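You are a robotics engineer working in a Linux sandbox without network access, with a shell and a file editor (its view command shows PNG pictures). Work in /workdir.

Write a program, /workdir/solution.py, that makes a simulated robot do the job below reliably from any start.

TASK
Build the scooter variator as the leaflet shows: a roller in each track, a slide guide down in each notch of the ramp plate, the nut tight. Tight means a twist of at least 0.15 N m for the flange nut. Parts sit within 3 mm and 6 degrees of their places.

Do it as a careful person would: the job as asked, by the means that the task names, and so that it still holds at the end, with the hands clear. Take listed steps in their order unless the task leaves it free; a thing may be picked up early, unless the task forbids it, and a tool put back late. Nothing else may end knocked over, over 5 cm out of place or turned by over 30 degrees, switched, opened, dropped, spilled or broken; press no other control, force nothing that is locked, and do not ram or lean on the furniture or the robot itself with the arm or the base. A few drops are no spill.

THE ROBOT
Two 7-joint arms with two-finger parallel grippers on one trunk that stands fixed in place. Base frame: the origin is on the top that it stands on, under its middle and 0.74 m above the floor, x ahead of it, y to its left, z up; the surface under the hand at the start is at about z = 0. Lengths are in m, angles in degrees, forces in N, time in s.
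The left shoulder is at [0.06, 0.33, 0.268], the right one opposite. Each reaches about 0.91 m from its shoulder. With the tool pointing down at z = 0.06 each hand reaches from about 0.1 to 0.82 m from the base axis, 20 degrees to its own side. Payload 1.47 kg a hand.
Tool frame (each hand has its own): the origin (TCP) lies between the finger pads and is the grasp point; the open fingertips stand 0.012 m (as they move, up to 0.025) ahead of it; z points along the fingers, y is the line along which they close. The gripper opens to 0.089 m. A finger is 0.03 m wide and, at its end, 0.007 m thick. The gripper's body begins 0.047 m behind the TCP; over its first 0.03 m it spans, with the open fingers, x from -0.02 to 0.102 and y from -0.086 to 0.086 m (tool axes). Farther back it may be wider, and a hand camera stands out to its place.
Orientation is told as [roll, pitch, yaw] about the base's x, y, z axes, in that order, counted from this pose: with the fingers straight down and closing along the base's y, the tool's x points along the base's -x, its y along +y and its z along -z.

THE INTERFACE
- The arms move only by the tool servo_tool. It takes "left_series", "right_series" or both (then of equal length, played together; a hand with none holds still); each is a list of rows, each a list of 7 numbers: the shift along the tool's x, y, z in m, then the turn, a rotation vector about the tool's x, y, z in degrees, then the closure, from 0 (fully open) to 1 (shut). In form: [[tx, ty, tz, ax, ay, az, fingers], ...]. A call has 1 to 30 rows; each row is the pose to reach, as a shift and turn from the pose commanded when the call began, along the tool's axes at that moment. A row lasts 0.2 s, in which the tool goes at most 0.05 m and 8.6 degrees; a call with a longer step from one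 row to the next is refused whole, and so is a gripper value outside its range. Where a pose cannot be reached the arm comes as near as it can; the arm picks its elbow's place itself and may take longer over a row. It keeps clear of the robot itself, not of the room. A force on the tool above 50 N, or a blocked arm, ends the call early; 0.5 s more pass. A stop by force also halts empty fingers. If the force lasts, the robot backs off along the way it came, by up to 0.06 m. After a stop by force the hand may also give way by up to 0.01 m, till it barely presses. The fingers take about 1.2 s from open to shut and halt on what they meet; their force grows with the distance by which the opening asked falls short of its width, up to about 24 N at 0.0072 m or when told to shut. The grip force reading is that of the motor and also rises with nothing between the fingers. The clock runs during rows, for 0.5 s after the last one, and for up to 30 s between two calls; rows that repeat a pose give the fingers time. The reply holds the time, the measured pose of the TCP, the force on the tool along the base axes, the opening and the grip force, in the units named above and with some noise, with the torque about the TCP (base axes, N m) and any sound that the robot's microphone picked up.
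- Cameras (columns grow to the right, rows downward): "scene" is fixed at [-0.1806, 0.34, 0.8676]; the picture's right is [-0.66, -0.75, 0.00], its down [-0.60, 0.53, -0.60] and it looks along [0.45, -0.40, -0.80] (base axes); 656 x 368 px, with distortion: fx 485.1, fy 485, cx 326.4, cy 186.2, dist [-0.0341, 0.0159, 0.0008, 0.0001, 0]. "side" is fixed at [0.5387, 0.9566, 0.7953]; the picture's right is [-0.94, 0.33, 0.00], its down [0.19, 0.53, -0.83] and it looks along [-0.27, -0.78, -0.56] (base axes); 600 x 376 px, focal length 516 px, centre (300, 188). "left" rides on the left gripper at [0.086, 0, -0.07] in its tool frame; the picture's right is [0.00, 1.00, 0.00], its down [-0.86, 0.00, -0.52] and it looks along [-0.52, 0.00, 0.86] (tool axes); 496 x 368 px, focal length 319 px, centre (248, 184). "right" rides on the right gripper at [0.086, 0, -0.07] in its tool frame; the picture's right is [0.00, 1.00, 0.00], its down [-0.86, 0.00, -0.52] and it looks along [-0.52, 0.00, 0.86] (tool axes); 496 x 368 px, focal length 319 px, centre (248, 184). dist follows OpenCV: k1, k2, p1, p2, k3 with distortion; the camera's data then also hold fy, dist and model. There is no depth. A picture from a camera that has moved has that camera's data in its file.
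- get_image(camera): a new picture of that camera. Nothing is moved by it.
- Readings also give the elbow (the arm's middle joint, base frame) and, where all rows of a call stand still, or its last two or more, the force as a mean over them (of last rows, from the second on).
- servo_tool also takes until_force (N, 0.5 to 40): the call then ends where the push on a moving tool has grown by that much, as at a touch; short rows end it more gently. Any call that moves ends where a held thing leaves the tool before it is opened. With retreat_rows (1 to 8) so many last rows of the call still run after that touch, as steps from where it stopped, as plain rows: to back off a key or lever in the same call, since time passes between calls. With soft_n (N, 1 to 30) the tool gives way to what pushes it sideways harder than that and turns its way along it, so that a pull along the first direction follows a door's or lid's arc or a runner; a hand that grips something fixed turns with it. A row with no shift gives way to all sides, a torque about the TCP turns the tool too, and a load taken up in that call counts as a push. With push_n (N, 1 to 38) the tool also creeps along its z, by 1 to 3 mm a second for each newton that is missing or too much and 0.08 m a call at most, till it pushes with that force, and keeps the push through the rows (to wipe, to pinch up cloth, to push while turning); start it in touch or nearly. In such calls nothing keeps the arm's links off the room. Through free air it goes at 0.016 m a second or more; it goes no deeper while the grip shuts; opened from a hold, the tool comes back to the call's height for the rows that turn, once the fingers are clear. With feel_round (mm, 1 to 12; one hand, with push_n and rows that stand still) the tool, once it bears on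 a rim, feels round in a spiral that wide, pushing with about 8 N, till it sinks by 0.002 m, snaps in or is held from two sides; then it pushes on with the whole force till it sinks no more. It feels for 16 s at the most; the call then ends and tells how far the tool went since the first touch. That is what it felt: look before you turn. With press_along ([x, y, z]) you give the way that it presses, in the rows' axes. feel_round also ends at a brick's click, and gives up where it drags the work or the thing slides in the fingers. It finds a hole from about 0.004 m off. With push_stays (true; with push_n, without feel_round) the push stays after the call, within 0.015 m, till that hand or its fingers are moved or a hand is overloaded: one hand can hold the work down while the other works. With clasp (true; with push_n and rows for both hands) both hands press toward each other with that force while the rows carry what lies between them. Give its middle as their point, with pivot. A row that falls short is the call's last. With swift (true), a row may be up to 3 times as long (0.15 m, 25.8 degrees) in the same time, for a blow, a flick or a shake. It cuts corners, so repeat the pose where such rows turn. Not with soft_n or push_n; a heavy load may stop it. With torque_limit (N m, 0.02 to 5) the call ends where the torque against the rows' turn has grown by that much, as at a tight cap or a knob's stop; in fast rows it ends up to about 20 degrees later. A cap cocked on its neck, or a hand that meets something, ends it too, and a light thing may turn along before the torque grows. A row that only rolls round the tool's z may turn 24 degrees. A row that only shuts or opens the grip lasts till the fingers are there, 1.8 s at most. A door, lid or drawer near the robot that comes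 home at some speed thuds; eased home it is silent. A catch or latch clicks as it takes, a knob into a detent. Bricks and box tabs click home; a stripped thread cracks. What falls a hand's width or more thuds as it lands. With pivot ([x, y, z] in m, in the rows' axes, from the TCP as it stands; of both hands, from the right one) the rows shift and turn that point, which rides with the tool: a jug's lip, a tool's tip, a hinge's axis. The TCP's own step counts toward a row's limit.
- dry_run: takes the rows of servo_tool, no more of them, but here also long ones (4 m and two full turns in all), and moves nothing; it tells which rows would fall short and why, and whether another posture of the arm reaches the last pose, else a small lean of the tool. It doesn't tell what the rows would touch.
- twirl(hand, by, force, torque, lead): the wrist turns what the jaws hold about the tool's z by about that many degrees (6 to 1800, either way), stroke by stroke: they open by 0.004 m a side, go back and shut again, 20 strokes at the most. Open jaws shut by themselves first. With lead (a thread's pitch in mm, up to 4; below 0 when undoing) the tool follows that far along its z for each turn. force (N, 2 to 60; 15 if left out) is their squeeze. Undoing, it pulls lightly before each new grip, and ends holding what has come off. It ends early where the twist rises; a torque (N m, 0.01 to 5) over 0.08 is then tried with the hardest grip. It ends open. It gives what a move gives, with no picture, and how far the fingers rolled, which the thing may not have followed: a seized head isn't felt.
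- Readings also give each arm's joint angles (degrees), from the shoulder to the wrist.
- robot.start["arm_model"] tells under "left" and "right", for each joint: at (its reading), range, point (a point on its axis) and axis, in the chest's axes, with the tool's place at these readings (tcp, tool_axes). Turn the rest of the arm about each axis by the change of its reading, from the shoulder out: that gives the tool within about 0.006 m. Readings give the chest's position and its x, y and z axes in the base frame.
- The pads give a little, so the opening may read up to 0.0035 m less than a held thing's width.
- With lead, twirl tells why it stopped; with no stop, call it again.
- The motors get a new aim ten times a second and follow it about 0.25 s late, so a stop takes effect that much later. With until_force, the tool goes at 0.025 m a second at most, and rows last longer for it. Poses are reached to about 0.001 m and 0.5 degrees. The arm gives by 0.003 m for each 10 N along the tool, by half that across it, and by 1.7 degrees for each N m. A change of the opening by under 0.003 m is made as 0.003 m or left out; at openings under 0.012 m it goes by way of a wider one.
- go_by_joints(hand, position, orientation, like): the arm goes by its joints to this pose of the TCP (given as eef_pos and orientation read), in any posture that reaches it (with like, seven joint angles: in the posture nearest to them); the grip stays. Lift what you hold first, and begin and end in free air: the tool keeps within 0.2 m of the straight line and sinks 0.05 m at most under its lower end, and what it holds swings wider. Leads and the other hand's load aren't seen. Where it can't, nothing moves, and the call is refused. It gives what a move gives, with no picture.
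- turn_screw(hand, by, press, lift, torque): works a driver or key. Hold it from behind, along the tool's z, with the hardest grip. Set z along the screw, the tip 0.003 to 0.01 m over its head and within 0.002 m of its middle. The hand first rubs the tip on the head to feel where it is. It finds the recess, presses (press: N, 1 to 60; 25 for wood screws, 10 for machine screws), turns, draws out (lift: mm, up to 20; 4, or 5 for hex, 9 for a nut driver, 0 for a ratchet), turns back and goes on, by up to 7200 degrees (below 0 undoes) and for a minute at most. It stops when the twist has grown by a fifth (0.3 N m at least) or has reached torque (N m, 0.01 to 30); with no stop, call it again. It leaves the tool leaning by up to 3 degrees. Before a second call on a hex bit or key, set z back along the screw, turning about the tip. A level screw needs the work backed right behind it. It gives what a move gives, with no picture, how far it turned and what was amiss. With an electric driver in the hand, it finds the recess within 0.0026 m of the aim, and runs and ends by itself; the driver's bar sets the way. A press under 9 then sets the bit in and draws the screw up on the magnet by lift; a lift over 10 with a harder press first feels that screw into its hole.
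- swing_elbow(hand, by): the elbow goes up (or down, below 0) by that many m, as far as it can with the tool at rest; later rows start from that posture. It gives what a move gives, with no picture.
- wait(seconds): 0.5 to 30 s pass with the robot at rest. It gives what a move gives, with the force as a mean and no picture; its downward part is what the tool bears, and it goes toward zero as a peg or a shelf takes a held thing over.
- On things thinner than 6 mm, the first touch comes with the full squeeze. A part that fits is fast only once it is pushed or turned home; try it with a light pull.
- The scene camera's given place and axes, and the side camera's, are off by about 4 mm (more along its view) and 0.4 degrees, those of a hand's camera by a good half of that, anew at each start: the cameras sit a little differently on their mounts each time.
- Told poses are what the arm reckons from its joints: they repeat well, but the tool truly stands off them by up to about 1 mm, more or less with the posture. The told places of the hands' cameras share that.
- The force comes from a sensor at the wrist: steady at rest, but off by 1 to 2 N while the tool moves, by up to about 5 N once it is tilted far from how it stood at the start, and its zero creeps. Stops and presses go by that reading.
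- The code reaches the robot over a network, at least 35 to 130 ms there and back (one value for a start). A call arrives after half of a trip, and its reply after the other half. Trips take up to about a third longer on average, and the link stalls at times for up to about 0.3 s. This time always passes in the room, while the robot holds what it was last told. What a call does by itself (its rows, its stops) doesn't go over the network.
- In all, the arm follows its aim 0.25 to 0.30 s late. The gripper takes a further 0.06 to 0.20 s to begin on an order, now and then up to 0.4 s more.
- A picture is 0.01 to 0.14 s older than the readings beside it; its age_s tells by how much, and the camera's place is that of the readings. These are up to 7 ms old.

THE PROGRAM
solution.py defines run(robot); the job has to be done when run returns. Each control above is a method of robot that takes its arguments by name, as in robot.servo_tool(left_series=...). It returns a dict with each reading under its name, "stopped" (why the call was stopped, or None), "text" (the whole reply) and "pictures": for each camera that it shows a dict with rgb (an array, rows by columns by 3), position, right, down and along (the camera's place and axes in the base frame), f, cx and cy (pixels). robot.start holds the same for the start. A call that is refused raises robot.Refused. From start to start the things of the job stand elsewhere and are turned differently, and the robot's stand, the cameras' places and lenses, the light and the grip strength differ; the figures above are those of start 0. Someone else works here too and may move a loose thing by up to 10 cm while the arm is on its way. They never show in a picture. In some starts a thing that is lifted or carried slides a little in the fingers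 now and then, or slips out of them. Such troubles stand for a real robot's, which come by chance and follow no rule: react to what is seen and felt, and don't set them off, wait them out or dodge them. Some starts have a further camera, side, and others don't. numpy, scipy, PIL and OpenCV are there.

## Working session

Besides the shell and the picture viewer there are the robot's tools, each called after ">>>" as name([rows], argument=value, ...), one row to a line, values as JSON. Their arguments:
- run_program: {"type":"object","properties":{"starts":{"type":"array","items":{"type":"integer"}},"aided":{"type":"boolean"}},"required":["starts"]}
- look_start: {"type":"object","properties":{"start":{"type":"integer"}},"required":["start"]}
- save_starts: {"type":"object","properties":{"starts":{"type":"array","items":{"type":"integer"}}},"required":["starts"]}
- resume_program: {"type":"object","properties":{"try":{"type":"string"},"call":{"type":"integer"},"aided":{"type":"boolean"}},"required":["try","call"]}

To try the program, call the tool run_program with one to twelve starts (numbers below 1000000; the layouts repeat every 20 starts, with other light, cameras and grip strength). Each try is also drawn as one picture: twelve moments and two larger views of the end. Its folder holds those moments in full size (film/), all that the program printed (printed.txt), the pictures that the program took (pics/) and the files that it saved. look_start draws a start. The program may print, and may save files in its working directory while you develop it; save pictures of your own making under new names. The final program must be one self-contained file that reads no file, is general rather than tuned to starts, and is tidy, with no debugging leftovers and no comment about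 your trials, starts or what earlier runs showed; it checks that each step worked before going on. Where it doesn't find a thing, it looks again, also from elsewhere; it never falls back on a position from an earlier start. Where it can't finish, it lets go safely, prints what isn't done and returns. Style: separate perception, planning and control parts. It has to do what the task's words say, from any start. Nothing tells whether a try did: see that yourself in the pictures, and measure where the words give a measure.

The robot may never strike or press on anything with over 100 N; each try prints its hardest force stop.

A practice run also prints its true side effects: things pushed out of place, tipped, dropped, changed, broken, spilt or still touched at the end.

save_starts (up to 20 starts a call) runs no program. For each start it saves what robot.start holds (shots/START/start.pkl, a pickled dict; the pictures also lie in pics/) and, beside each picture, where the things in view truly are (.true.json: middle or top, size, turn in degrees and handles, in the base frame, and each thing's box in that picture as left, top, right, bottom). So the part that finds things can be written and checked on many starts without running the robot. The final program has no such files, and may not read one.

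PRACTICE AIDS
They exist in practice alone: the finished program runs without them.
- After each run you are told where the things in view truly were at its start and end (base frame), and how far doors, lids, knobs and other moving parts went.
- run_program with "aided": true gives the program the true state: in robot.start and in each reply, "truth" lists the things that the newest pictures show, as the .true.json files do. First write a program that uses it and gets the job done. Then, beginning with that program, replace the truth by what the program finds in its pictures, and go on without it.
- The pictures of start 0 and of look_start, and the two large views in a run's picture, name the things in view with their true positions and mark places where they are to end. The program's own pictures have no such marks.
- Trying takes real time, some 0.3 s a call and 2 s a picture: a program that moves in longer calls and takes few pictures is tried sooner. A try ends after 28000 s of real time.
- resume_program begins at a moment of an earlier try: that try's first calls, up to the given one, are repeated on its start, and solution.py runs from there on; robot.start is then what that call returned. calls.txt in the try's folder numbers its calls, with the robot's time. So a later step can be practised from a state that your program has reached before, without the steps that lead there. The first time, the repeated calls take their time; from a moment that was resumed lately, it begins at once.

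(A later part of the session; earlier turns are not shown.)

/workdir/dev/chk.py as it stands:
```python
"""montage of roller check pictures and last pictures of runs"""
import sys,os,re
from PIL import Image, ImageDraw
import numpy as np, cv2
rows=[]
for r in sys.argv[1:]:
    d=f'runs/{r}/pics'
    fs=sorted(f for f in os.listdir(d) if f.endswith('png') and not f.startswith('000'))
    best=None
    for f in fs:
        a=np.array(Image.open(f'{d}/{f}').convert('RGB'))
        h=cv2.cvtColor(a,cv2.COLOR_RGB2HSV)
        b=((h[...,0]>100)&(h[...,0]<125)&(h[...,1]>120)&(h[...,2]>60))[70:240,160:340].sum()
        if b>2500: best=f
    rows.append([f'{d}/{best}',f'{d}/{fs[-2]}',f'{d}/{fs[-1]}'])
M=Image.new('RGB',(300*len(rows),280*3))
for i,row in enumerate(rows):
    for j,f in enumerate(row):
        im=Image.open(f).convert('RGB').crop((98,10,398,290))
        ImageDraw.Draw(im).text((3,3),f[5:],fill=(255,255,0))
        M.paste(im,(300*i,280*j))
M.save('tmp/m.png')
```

>>> run_program(starts=[150,151,152,153,154,155,156,157,158,159])

```text
start 150: the program ran to its end; ended at 1092 s after 544 calls; force stops 0; side effects: none; picture: runs/061_start150/film.png
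truly, at the start (base frame, m): steel sleeve middle [0.155, -0.057, 0.021], turned 48.0 degrees; roller weight middle [0.288, 0.15, 0.016], turned 30.0 degrees; roller weight middle [0.311, 0.113, 0.016], turned 30.0 degrees; roller weight middle [0.333, 0.075, 0.016], turned 30.0 degrees; roller weight middle [0.338, 0.179, 0.016], turned -150.0 degrees; roller weight middle [0.36, 0.142, 0.016], turned -150.0 degrees; roller weight middle [0.382, 0.104, 0.016], turned -150.0 degrees; ramp plate middle [0.39, -0.336, 0.007], turned -74.0 degrees; slide guide middle [0.497, -0.149, 0.009], turned -68.0 degrees; slide guide middle [0.496, -0.046, 0.009], turned 175.0 degrees; slide guide middle [0.369, 0.002, 0.009], turned -104.0 degrees; flange nut middle [0.286, -0.257, 0.006], turned 16.0 degrees; roller board middle [0.335, 0.127, 0.004], turned -60.0 degrees; leaflet middle [0.628, -0.081, 0.133], turned -90.0 degrees
truly, at the end (base frame, m): steel sleeve middle [0.355, -0.11, 0.029], turned -4.0 degrees; roller weight middle [0.379, -0.096, 0.04], turned 30.0 degrees; roller weight middle [0.355, -0.137, 0.04], turned 90.0 degrees; roller weight middle [0.356, -0.083, 0.04], turned 90.0 degrees; roller weight middle [0.379, -0.123, 0.04], turned -31.0 degrees; roller weight middle [0.331, -0.097, 0.04], turned 150.0 degrees; roller weight middle [0.331, -0.123, 0.04], turned -148.0 degrees; ramp plate middle [0.355, -0.11, 0.057], turned -60.0 degrees; slide guide middle [0.376, -0.146, 0.053], turned -60.0 degrees; slide guide middle [0.376, -0.074, 0.053], turned 60.0 degrees; slide guide middle [0.314, -0.11, 0.053], turned 180.0 degrees; flange nut middle [0.355, -0.11, 0.07], turned -103.0 degrees; new brake pad middle [0.395, 0.456, 0.031], turned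 -90.0 degrees; pad pin middle [0.275, 0.496, 0.016], turned -88.0 degrees; new brake pad middle [0.395, 0.504, 0.031], turned 90.0 degrees; pad stand middle [0.395, 0.48, 0.01], turned -90.0 degrees
Setback: the slide guide isn't where it was seen.
Setback: stopped (left hand): the held thing left the tool; the commanded pose is now the measured one.
Setback: the slide guide isn't where it was seen.
The variator is built and its nut is tight.

start 151: the program ran to its end; ended at 1243 s after 615 calls; force stops 0; side effects: none; picture: runs/061_start151/film.png
truly, at the start (base frame, m): steel sleeve middle [0.467, -0.15, 0.021], turned -88.0 degrees; roller weight middle [0.312, 0.201, 0.016], turned 18.0 degrees; roller weight middle [0.326, 0.159, 0.016], turned 18.0 degrees; roller weight middle [0.339, 0.117, 0.016], turned 18.0 degrees; roller weight middle [0.367, 0.218, 0.016], turned -162.0 degrees; roller weight middle [0.38, 0.176, 0.016], turned -162.0 degrees; roller weight middle [0.394, 0.134, 0.016], turned -162.0 degrees; ramp plate middle [0.344, -0.287, 0.007], turned 97.0 degrees; slide guide middle [0.485, 0.182, 0.009], turned -129.0 degrees; slide guide middle [0.187, 0.081, 0.009], turned 88.0 degrees; slide guide middle [0.26, 0.253, 0.009], turned 105.0 degrees; flange nut middle [0.222, -0.085, 0.006], turned 138.0 degrees; roller board middle [0.353, 0.167, 0.004], turned -72.0 degrees; leaflet middle [0.624, -0.01, 0.133], turned -90.0 degrees; new brake pad middle [0.395, 0.556, 0.031], turned -90.0 degrees
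truly, at the end (base frame, m): steel sleeve middle [0.355, -0.01, 0.029], turned 180.0 degrees; roller weight middle [0.331, -0.024, 0.04], turned 30.0 degrees; roller weight middle [0.331, 0.003, 0.04], turned 150.0 degrees; roller weight middle [0.355, -0.037, 0.04], turned -90.0 degrees; roller weight middle [0.378, 0.004, 0.04], turned -150.0 degrees; roller weight middle [0.378, -0.024, 0.04], turned -29.0 degrees; roller weight middle [0.355, 0.018, 0.04], turned -90.0 degrees; ramp plate middle [0.355, -0.01, 0.057], turned 179.0 degrees; slide guide middle [0.376, 0.026, 0.053], turned 59.0 degrees; slide guide middle [0.376, -0.046, 0.053], turned -60.0 degrees; slide guide middle [0.313, -0.009, 0.053], turned 180.0 degrees; flange nut middle [0.355, -0.01, 0.07], turned 72.0 degrees; new brake pad middle [0.395, 0.556, 0.031], turned -90.0 degrees; roller board middle [0.353, 0.167, 0.004], turned -72.0 degrees; pad pin middle [0.275, 0.596, 0.016], turned -88.0 degrees; pad stand middle [0.395, 0.58, 0.01], turned -90.0 degrees
Setback: the ramp plate isn't where it was seen.
Setback: stopped (left hand): the held thing left the tool; the commanded pose is now the measured one.
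Setback: the slide guide isn't where it was seen.
Setback: the slide guide isn't where it was seen.
The variator is built and its nut is tight.

start 152: the program ran to its end; ended at 889 s after 450 calls; force stops 0; side effects: none; picture: runs/061_start152/film.png
truly, at the start (base frame, m): steel sleeve middle [0.408, -0.286, 0.021], turned -77.0 degrees; roller weight middle [0.284, 0.243, 0.016], turned 10.0 degrees; roller weight middle [0.291, 0.2, 0.016], turned 10.0 degrees; roller weight middle [0.299, 0.156, 0.016], turned 10.0 degrees; roller weight middle [0.34, 0.253, 0.016], turned -170.0 degrees; roller weight middle [0.348, 0.209, 0.016], turned -170.0 degrees; roller weight middle [0.355, 0.166, 0.016], turned -170.0 degrees; ramp plate middle [0.208, -0.209, 0.007], turned 10.0 degrees; slide guide middle [0.237, -0.07, 0.009], turned 174.0 degrees; slide guide middle [0.361, 0.101, 0.009], turned 78.0 degrees; slide guide middle [0.469, 0.347, 0.009], turned -110.0 degrees; flange nut middle [0.312, -0.273, 0.006], turned 72.0 degrees; leaflet middle [0.551, 0.045, 0.133], turned -76.0 degrees; roller board middle [0.319, 0.205, 0.004], turned -80.0 degrees
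truly, at the end (base frame, m): steel sleeve middle [0.355, -0.01, 0.029], turned -15.0 degrees; roller weight middle [0.379, 0.004, 0.04], turned 30.0 degrees; roller weight middle [0.355, -0.037, 0.04], turned 91.0 degrees; roller weight middle [0.331, -0.024, 0.04], turned 30.0 degrees; roller weight middle [0.379, -0.023, 0.04], turned 150.0 degrees; roller weight middle [0.355, 0.018, 0.04], turned -90.0 degrees; roller weight middle [0.331, 0.004, 0.04], turned 152.0 degrees; ramp plate middle [0.354, -0.01, 0.057], turned 59.0 degrees; slide guide middle [0.313, -0.01, 0.053], turned -180.0 degrees; slide guide middle [0.376, 0.026, 0.053], turned 60.0 degrees; slide guide middle [0.375, -0.046, 0.053], turned -60.0 degrees; flange nut middle [0.355, -0.01, 0.07], turned 156.0 degrees; roller board middle [0.319, 0.205, 0.004], turned -80.0 degrees; leaflet middle [0.551, 0.045, 0.133], turned -76.0 degrees
Setback: the ramp plate isn't where it was seen.
Setback: stopped (left hand): the held thing left the tool; the commanded pose is now the measured one.
The variator is built and its nut is tight.

start 153: the program ran to its end; ended at 834 s after 452 calls; force stops 0; side effects: none; picture: runs/061_start153/film.png
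truly, at the start (base frame, m): steel sleeve middle [0.381, 0.208, 0.021], turned -67.0 degrees; roller weight middle [0.245, 0.334, 0.016], turned -6.0 degrees; roller weight middle [0.241, 0.291, 0.016], turned -6.0 degrees; roller weight middle [0.236, 0.247, 0.016], turned -6.0 degrees; roller weight middle [0.302, 0.329, 0.016], turned 174.0 degrees; roller weight middle [0.298, 0.285, 0.016], turned 174.0 degrees; roller weight middle [0.293, 0.241, 0.016], turned 174.0 degrees; ramp plate middle [0.167, -0.001, 0.007], turned 32.0 degrees; slide guide middle [0.561, 0.368, 0.009], turned 132.0 degrees; slide guide middle [0.198, 0.128, 0.009], turned 21.0 degrees; slide guide middle [0.341, 0.381, 0.009], turned 25.0 degrees; flange nut middle [0.345, -0.176, 0.006], turned 30.0 degrees; leaflet middle [0.569, 0.055, 0.133], turned -87.0 degrees; roller board middle [0.269, 0.288, 0.004], turned -96.0 degrees; new brake pad middle [0.345, 0.656, 0.031], turned -90.0 degrees; pad stand middle [0.345, 0.68, 0.01], turned -90.0 degrees
truly, at the end (base frame, m): steel sleeve middle [0.305, 0.09, 0.029], turned -133.0 degrees; roller weight middle [0.329, 0.104, 0.04], turned -150.0 degrees; roller weight middle [0.305, 0.063, 0.04], turned 90.0 degrees; roller weight middle [0.281, 0.077, 0.04], turned -150.0 degrees; roller weight middle [0.305, 0.117, 0.04], turned 90.0 degrees; roller weight middle [0.329, 0.077, 0.04], turned -30.0 degrees; roller weight middle [0.281, 0.105, 0.04], turned -30.0 degrees; ramp plate middle [0.305, 0.09, 0.057], turned 60.0 degrees; slide guide middle [0.326, 0.126, 0.053], turned 60.0 degrees; slide guide middle [0.263, 0.09, 0.053], turned -180.0 degrees; slide guide middle [0.326, 0.055, 0.053], turned -60.0 degrees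; flange nut middle [0.305, 0.09, 0.07], turned 131.0 degrees; roller board middle [0.269, 0.288, 0.004], turned -96.0 degrees
Setback: the sleeve isn't where it was seen.
The variator is built and its nut is tight.

start 154: the program ran to its end; ended at 704 s after 356 calls; force stops 0; side effects: none; picture: runs/061_start154/film.png
truly, at the start (base frame, m): steel sleeve middle [0.416, 0.149, 0.021], turned 161.0 degrees; roller weight middle [0.24, 0.238, 0.016], turned -2.0 degrees; roller weight middle [0.239, 0.194, 0.016], turned -2.0 degrees; roller weight middle [0.237, 0.15, 0.016], turned -2.0 degrees; roller weight middle [0.297, 0.236, 0.016], turned 178.0 degrees; roller weight middle [0.296, 0.192, 0.016], turned 178.0 degrees; roller weight middle [0.294, 0.148, 0.016], turned 178.0 degrees; ramp plate middle [0.387, -0.217, 0.007], turned 60.0 degrees; slide guide middle [0.472, -0.124, 0.009], turned 30.0 degrees; slide guide middle [0.398, 0.323, 0.009], turned -47.0 degrees; slide guide middle [0.481, -0.051, 0.009], turned 175.0 degrees; flange nut middle [0.201, 0.05, 0.006], turned -73.0 degrees; roller board middle [0.267, 0.193, 0.004], turned -92.0 degrees; leaflet middle [0.616, -0.029, 0.133], turned -94.0 degrees; new brake pad middle [0.395, 0.556, 0.031], turned -90.0 degrees; pad pin middle [0.275, 0.596, 0.016], turned -88.0 degrees
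truly, at the end (base frame, m): steel sleeve middle [0.355, -0.01, 0.029], turned 138.0 degrees; roller weight middle [0.355, 0.017, 0.04], turned 89.0 degrees; roller weight middle [0.355, -0.037, 0.04], turned -90.0 degrees; roller weight middle [0.331, -0.024, 0.04], turned 30.0 degrees; roller weight middle [0.379, -0.024, 0.04], turned -30.0 degrees; roller weight middle [0.331, 0.004, 0.04], turned 150.0 degrees; roller weight middle [0.379, 0.004, 0.04], turned -150.0 degrees; ramp plate middle [0.355, -0.01, 0.057], turned 59.0 degrees; slide guide middle [0.376, -0.046, 0.053], turned -60.0 degrees; slide guide middle [0.376, 0.026, 0.053], turned 59.0 degrees; slide guide middle [0.314, -0.01, 0.053], turned -180.0 degrees; flange nut middle [0.355, -0.01, 0.07], turned 136.0 degrees; roller board middle [0.267, 0.194, 0.004], turned -92.0 degrees
The variator is built and its nut is tight.

start 155: the program ran to its end; ended at 759 s after 393 calls; force stops 0; side effects: none; picture: runs/061_start155/film.png
truly, at the start (base frame, m): steel sleeve middle [0.235, 0.012, 0.021], turned 3.0 degrees; roller weight middle [0.31, 0.22, 0.016], turned -6.0 degrees; roller weight middle [0.306, 0.176, 0.016], turned -6.0 degrees; roller weight middle [0.301, 0.132, 0.016], turned -6.0 degrees; roller weight middle [0.367, 0.214, 0.016], turned 174.0 degrees; roller weight middle [0.363, 0.17, 0.016], turned 174.0 degrees; roller weight middle [0.358, 0.127, 0.016], turned 174.0 degrees; ramp plate middle [0.253, -0.265, 0.007], turned -156.0 degrees; slide guide middle [0.124, 0.005, 0.009], turned 67.0 degrees; slide guide middle [0.423, 0.097, 0.009], turned 123.0 degrees; slide guide middle [0.417, 0.25, 0.009], turned 81.0 degrees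; flange nut middle [0.409, -0.187, 0.006], turned -64.0 degrees; roller board middle [0.334, 0.173, 0.004], turned -96.0 degrees; leaflet middle [0.593, -0.041, 0.133], turned -86.0 degrees; new brake pad middle [0.395, 0.556, 0.031], turned -90.0 degrees; pad stand middle [0.395, 0.58, 0.01], turned -90.0 degrees
truly, at the end (base frame, m): steel sleeve middle [0.355, -0.009, 0.029], turned 58.0 degrees; roller weight middle [0.355, -0.037, 0.04], turned -91.0 degrees; roller weight middle [0.331, 0.003, 0.04], turned -30.0 degrees; roller weight middle [0.331, -0.023, 0.04], turned -150.0 degrees; roller weight middle [0.379, -0.024, 0.04], turned 150.0 degrees; roller weight middle [0.379, 0.003, 0.04], turned 30.0 degrees; roller weight middle [0.355, 0.018, 0.04], turned -90.0 degrees; ramp plate middle [0.356, -0.01, 0.057], turned 180.0 degrees; slide guide middle [0.376, -0.046, 0.053], turned -60.0 degrees; slide guide middle [0.314, -0.01, 0.053], turned 179.0 degrees; slide guide middle [0.376, 0.026, 0.053], turned 60.0 degrees; flange nut middle [0.355, -0.01, 0.07], turned -167.0 degrees; new brake pad middle [0.395, 0.556, 0.031], turned -90.0 degrees; roller board middle [0.334, 0.173, 0.004], turned -96.0 degrees; pad stand middle [0.395, 0.58, 0.01], turned -90.0 degrees; new brake pad middle [0.395, 0.604, 0.031], turned 90.0 degrees
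The variator is built and its nut is tight.

start 156: the program ran to its end; ended at 979 s after 503 calls; force stops 0; side effects: none; picture: runs/061_start156/film.png
truly, at the start (base frame, m): steel sleeve middle [0.194, 0.146, 0.021], turned 73.0 degrees; roller weight middle [0.321, 0.258, 0.016], turned -8.0 degrees; roller weight middle [0.315, 0.214, 0.016], turned -8.0 degrees; roller weight middle [0.308, 0.171, 0.016], turned -8.0 degrees; roller weight middle [0.378, 0.249, 0.016], turned 172.0 degrees; roller weight middle [0.371, 0.206, 0.016], turned 172.0 degrees; roller weight middle [0.365, 0.162, 0.016], turned 172.0 degrees; ramp plate middle [0.371, -0.301, 0.007], turned -130.0 degrees; slide guide middle [0.355, -0.193, 0.009], turned -101.0 degrees; slide guide middle [0.475, 0.202, 0.009], turned 101.0 degrees; slide guide middle [0.209, -0.085, 0.009], turned 152.0 degrees; flange nut middle [0.259, -0.137, 0.006], turned 79.0 degrees; leaflet middle [0.611, 0.082, 0.133], turned -87.0 degrees; new brake pad middle [0.395, 0.556, 0.031], turned -90.0 degrees; pad stand middle [0.395, 0.58, 0.01], turned -90.0 degrees; new brake pad middle [0.395, 0.604, 0.031], turned 90.0 degrees
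truly, at the end (base frame, m): steel sleeve middle [0.355, -0.011, 0.029], turned 61.0 degrees; roller weight middle [0.379, -0.023, 0.04], turned -30.0 degrees; roller weight middle [0.355, 0.017, 0.04], turned 90.0 degrees; roller weight middle [0.355, -0.038, 0.04], turned -90.0 degrees; roller weight middle [0.331, 0.004, 0.04], turned -30.0 degrees; roller weight middle [0.331, -0.024, 0.04], turned -150.0 degrees; roller weight middle [0.379, 0.003, 0.04], turned 30.0 degrees; ramp plate middle [0.355, -0.009, 0.057], turned -60.0 degrees; slide guide middle [0.376, -0.046, 0.053], turned -60.0 degrees; slide guide middle [0.376, 0.026, 0.053], turned 60.0 degrees; slide guide middle [0.314, -0.01, 0.053], turned 180.0 degrees; flange nut middle [0.355, -0.01, 0.07], turned 80.0 degrees; roller board middle [0.343, 0.21, 0.004], turned -98.0 degrees; new brake pad middle [0.395, 0.556, 0.031], turned -90.0 degrees; pad pin middle [0.275, 0.596, 0.016], turned -88.0 degrees; pad stand middle [0.395, 0.58, 0.01], turned -90.0 degrees
Setback: the roller slipped out of the fingers.
Setback: the ramp plate isn't where it was seen.
Setback: the ramp plate slipped out of the fingers.
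The variator is built and its nut is tight.

start 157: the program ran to its end; ended at 681 s after 354 calls; force stops 0; side effects: none; picture: runs/061_start157/film.png
truly, at the start (base frame, m): steel sleeve middle [0.291, 0.176, 0.021], turned -173.0 degrees; roller weight middle [0.379, 0.243, 0.016], turned -10.0 degrees; roller weight middle [0.371, 0.199, 0.016], turned -10.0 degrees; roller weight middle [0.364, 0.156, 0.016], turned -10.0 degrees; roller weight middle [0.435, 0.233, 0.016], turned 170.0 degrees; roller weight middle [0.428, 0.19, 0.016], turned 170.0 degrees; roller weight middle [0.42, 0.147, 0.016], turned 170.0 degrees; ramp plate middle [0.295, -0.234, 0.007], turned -110.0 degrees; slide guide middle [0.247, 0.091, 0.009], turned 138.0 degrees; slide guide middle [0.448, -0.1, 0.009], turned -3.0 degrees; slide guide middle [0.482, 0.067, 0.009], turned 108.0 degrees; flange nut middle [0.191, 0.09, 0.006], turned 47.0 degrees; roller board middle [0.399, 0.195, 0.004], turned -100.0 degrees; leaflet middle [0.618, -0.002, 0.133], turned -87.0 degrees; new brake pad middle [0.395, 0.556, 0.031], turned -90.0 degrees; pad stand middle [0.395, 0.58, 0.01], turned -90.0 degrees
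truly, at the end (base frame, m): steel sleeve middle [0.355, -0.01, 0.029], turned 166.0 degrees; roller weight middle [0.331, 0.004, 0.04], turned -30.0 degrees; roller weight middle [0.355, 0.018, 0.04], turned -90.0 degrees; roller weight middle [0.379, 0.003, 0.04], turned 30.0 degrees; roller weight middle [0.379, -0.024, 0.04], turned -30.0 degrees; roller weight middle [0.355, -0.037, 0.04], turned -89.0 degrees; roller weight middle [0.331, -0.024, 0.04], turned 30.0 degrees; ramp plate middle [0.355, -0.009, 0.057], turned -61.0 degrees; slide guide middle [0.376, 0.026, 0.053], turned 60.0 degrees; slide guide middle [0.313, -0.01, 0.053], turned -180.0 degrees; slide guide middle [0.376, -0.046, 0.053], turned -60.0 degrees; flange nut middle [0.355, -0.01, 0.07], turned -44.0 degrees; new brake pad middle [0.395, 0.556, 0.031], turned -90.0 degrees; roller board middle [0.399, 0.195, 0.004], turned -100.0 degrees; pad pin middle [0.275, 0.596, 0.016], turned -88.0 degrees; pad stand middle [0.395, 0.58, 0.01], turned -90.0 degrees
The variator is built and its nut is tight.

start 158: the program ran to its end; ended at 794 s after 460 calls; force stops 0; side effects: none; picture: runs/061_start158/film.png
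truly, at the start (base frame, m): steel sleeve middle [0.361, 0.22, 0.021], turned -35.0 degrees; roller weight middle [0.165, 0.269, 0.016], turned 14.0 degrees; roller weight middle [0.176, 0.226, 0.016], turned 14.0 degrees; roller weight middle [0.186, 0.183, 0.016], turned 14.0 degrees; roller weight middle [0.221, 0.282, 0.016], turned -166.0 degrees; roller weight middle [0.231, 0.24, 0.016], turned -166.0 degrees; roller weight middle [0.242, 0.197, 0.016], turned -166.0 degrees; ramp plate middle [0.38, -0.127, 0.007], turned -106.0 degrees; slide guide middle [0.509, 0.401, 0.009], turned 10.0 degrees; slide guide middle [0.488, 0.353, 0.009], turned -174.0 degrees; slide guide middle [0.425, 0.342, 0.009], turned 119.0 degrees; flange nut middle [0.285, -0.072, 0.006], turned 88.0 degrees; leaflet middle [0.609, 0.086, 0.133], turned -92.0 degrees; new brake pad middle [0.395, 0.656, 0.031], turned -90.0 degrees; pad stand middle [0.395, 0.68, 0.01], turned -90.0 degrees; new brake pad middle [0.395, 0.704, 0.031], turned 90.0 degrees
truly, at the end (base frame, m): steel sleeve middle [0.354, 0.09, 0.029], turned -59.0 degrees; roller weight middle [0.331, 0.076, 0.04], turned -150.0 degrees; roller weight middle [0.379, 0.104, 0.04], turned -149.0 degrees; roller weight middle [0.379, 0.077, 0.04], turned -30.0 degrees; roller weight middle [0.332, 0.104, 0.04], turned -30.0 degrees; roller weight middle [0.355, 0.118, 0.04], turned -90.0 degrees; roller weight middle [0.355, 0.063, 0.04], turned -91.0 degrees; ramp plate middle [0.355, 0.09, 0.057], turned -61.0 degrees; slide guide middle [0.376, 0.054, 0.053], turned -60.0 degrees; slide guide middle [0.313, 0.09, 0.053], turned 180.0 degrees; slide guide middle [0.376, 0.126, 0.053], turned 60.0 degrees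; flange nut middle [0.355, 0.09, 0.07], turned 74.0 degrees; roller board middle [0.203, 0.233, 0.004], turned -76.0 degrees; new brake pad middle [0.395, 0.656, 0.031], turned -90.0 degrees
The variator is built and its nut is tight.

start 159: the program ran to its end; ended at 735 s after 394 calls; force stops 0; side effects: none; picture: runs/061_start159/film.png
truly, at the start (base frame, m): steel sleeve middle [0.107, -0.089, 0.021], turned -12.0 degrees; roller weight middle [0.169, 0.139, 0.016], turned -18.0 degrees; roller weight middle [0.155, 0.097, 0.016], turned -18.0 degrees; roller weight middle [0.141, 0.055, 0.016], turned -18.0 degrees; roller weight middle [0.223, 0.121, 0.016], turned 162.0 degrees; roller weight middle [0.209, 0.079, 0.016], turned 162.0 degrees; roller weight middle [0.196, 0.037, 0.016], turned 162.0 degrees; ramp plate middle [0.243, -0.41, 0.007], turned 133.0 degrees; slide guide middle [0.346, -0.285, 0.009], turned 34.0 degrees; slide guide middle [0.442, 0.152, 0.009], turned 2.0 degrees; slide guide middle [0.33, 0.073, 0.009], turned -29.0 degrees; flange nut middle [0.299, 0.022, 0.006], turned 90.0 degrees; leaflet middle [0.523, -0.146, 0.133], turned -99.0 degrees; roller board middle [0.182, 0.088, 0.004], turned -108.0 degrees; new brake pad middle [0.345, 0.456, 0.031], turned -90.0 degrees; pad stand middle [0.345, 0.48, 0.01], turned -90.0 degrees
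truly, at the end (base frame, m): steel sleeve middle [0.305, -0.11, 0.029], turned -19.0 degrees; roller weight middle [0.305, -0.137, 0.04], turned -89.0 degrees; roller weight middle [0.305, -0.082, 0.04], turned -91.0 degrees; roller weight middle [0.329, -0.096, 0.04], turned 29.0 degrees; roller weight middle [0.281, -0.096, 0.04], turned 149.0 degrees; roller weight middle [0.329, -0.124, 0.04], turned 150.0 degrees; roller weight middle [0.281, -0.123, 0.04], turned -150.0 degrees; ramp plate middle [0.305, -0.111, 0.057], turned 60.0 degrees; slide guide middle [0.326, -0.074, 0.053], turned 60.0 degrees; slide guide middle [0.326, -0.146, 0.053], turned -60.0 degrees; slide guide middle [0.263, -0.11, 0.053], turned 180.0 degrees; flange nut middle [0.305, -0.11, 0.07], turned 22.0 degrees; leaflet middle [0.523, -0.146, 0.133], turned -99.0 degrees; leaflet middle [0.573, 0.57, 0.133], turned -90.0 degrees; roller board middle [0.182, 0.088, 0.004], turned -108.0 degrees
Setback: the slide guide isn't where it was seen.
The variator is built and its nut is tight.
```

```bash
cd /workdir && python3 dev/chk.py $(for i in $(seq 150 159); do echo 061_start$i; done); cmp solution.py runs/061_start159/solution.py && cmp solution.py runs/058_start120/solution.py && echo same-as-run; grep -nE "open\(|pickle|imread|imwrite|truth|np\.load|json|import os|sleep|TODO|debug|trial|start [0-9]" solution.py; grep -n "print(" solution.py; awk 'length>120' solution.py | wc -l; python3 -m pyflakes solution.py 2>&1 | head; echo "runs with slips:"; grep -lE "slipped out|left the tool" runs/0{58,59,60,61}_start*/printed.txt | tr '\n' ' '; echo; grep -hE "slipped out|left the tool" runs/0{58,59,60,61}_start*/printed.txt | wc -l; grep -L "is built" runs/0{58,59,60,61}_start*/printed.txt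; cat runs/0{58,59,60,61}_start*/printed.txt | sort | uniq -c
```

```text
same-as-run
1540:                print(f"Setback: {trouble}.")
1551:                print(f"Trouble in clearing the {arm.hand} hand: {trouble}.")
1553:        print(f"Not done: {', '.join(missing)}." if missing else "The variator is built and its nut is tight.")
0
python3.13: No module named pyflakes
runs with slips:
runs/058_start122/printed.txt runs/059_start131/printed.txt runs/059_start132/printed.txt runs/059_start135/printed.txt runs/059_start136/printed.txt runs/059_start137/printed.txt runs/060_start143/printed.txt runs/061_start150/printed.txt runs/061_start151/printed.txt runs/061_start152/printed.txt runs/061_start156/printed.txt 
16
runs/059_start135/printed.txt
      1 Not done: 1 x roller, 1 x ramp plate, 3 x slide guide, 1 x flange nut.
      9 Setback: no roller is in sight.
      1 Setback: something is in the way over the sleeve.
      8 Setback: stopped (left hand): the held thing left the tool; the commanded pose is now the measured one.
      2 Setback: stopped (right hand): the held thing left the tool; the commanded pose is now the measured one.
      1 Setback: the flange nut isn't where it was seen.
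      3 Setback: the ramp plate isn't where it was seen.
      1 Setback: the ramp plate slipped out of the fingers.
      3 Setback: the roller slipped out of the fingers.
      2 Setback: the sleeve isn't where it was seen.
      1 Setback: the sleeve slipped out of the fingers.
     10 Setback: the slide guide isn't where it was seen.
      1 Setback: the slide guide slipped out of the fingers.
     39 The variator is built and its nut is tight.
```

View /workdir/tmp/m.png

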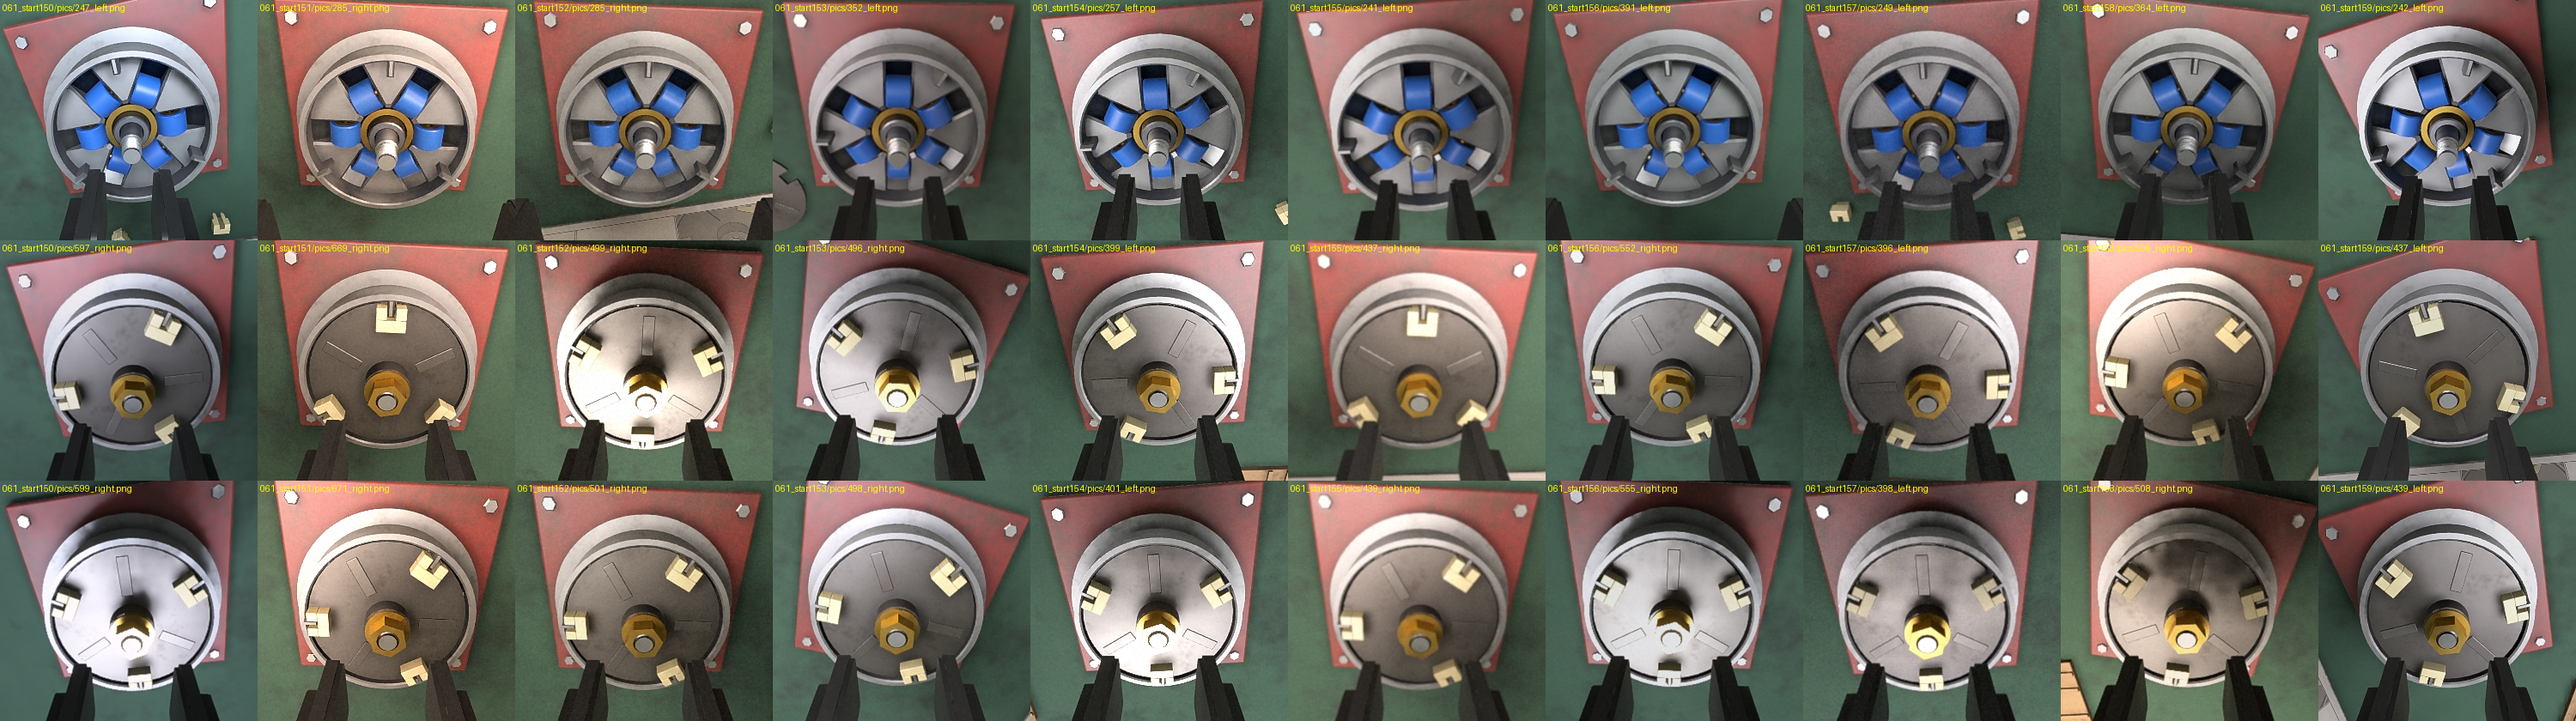

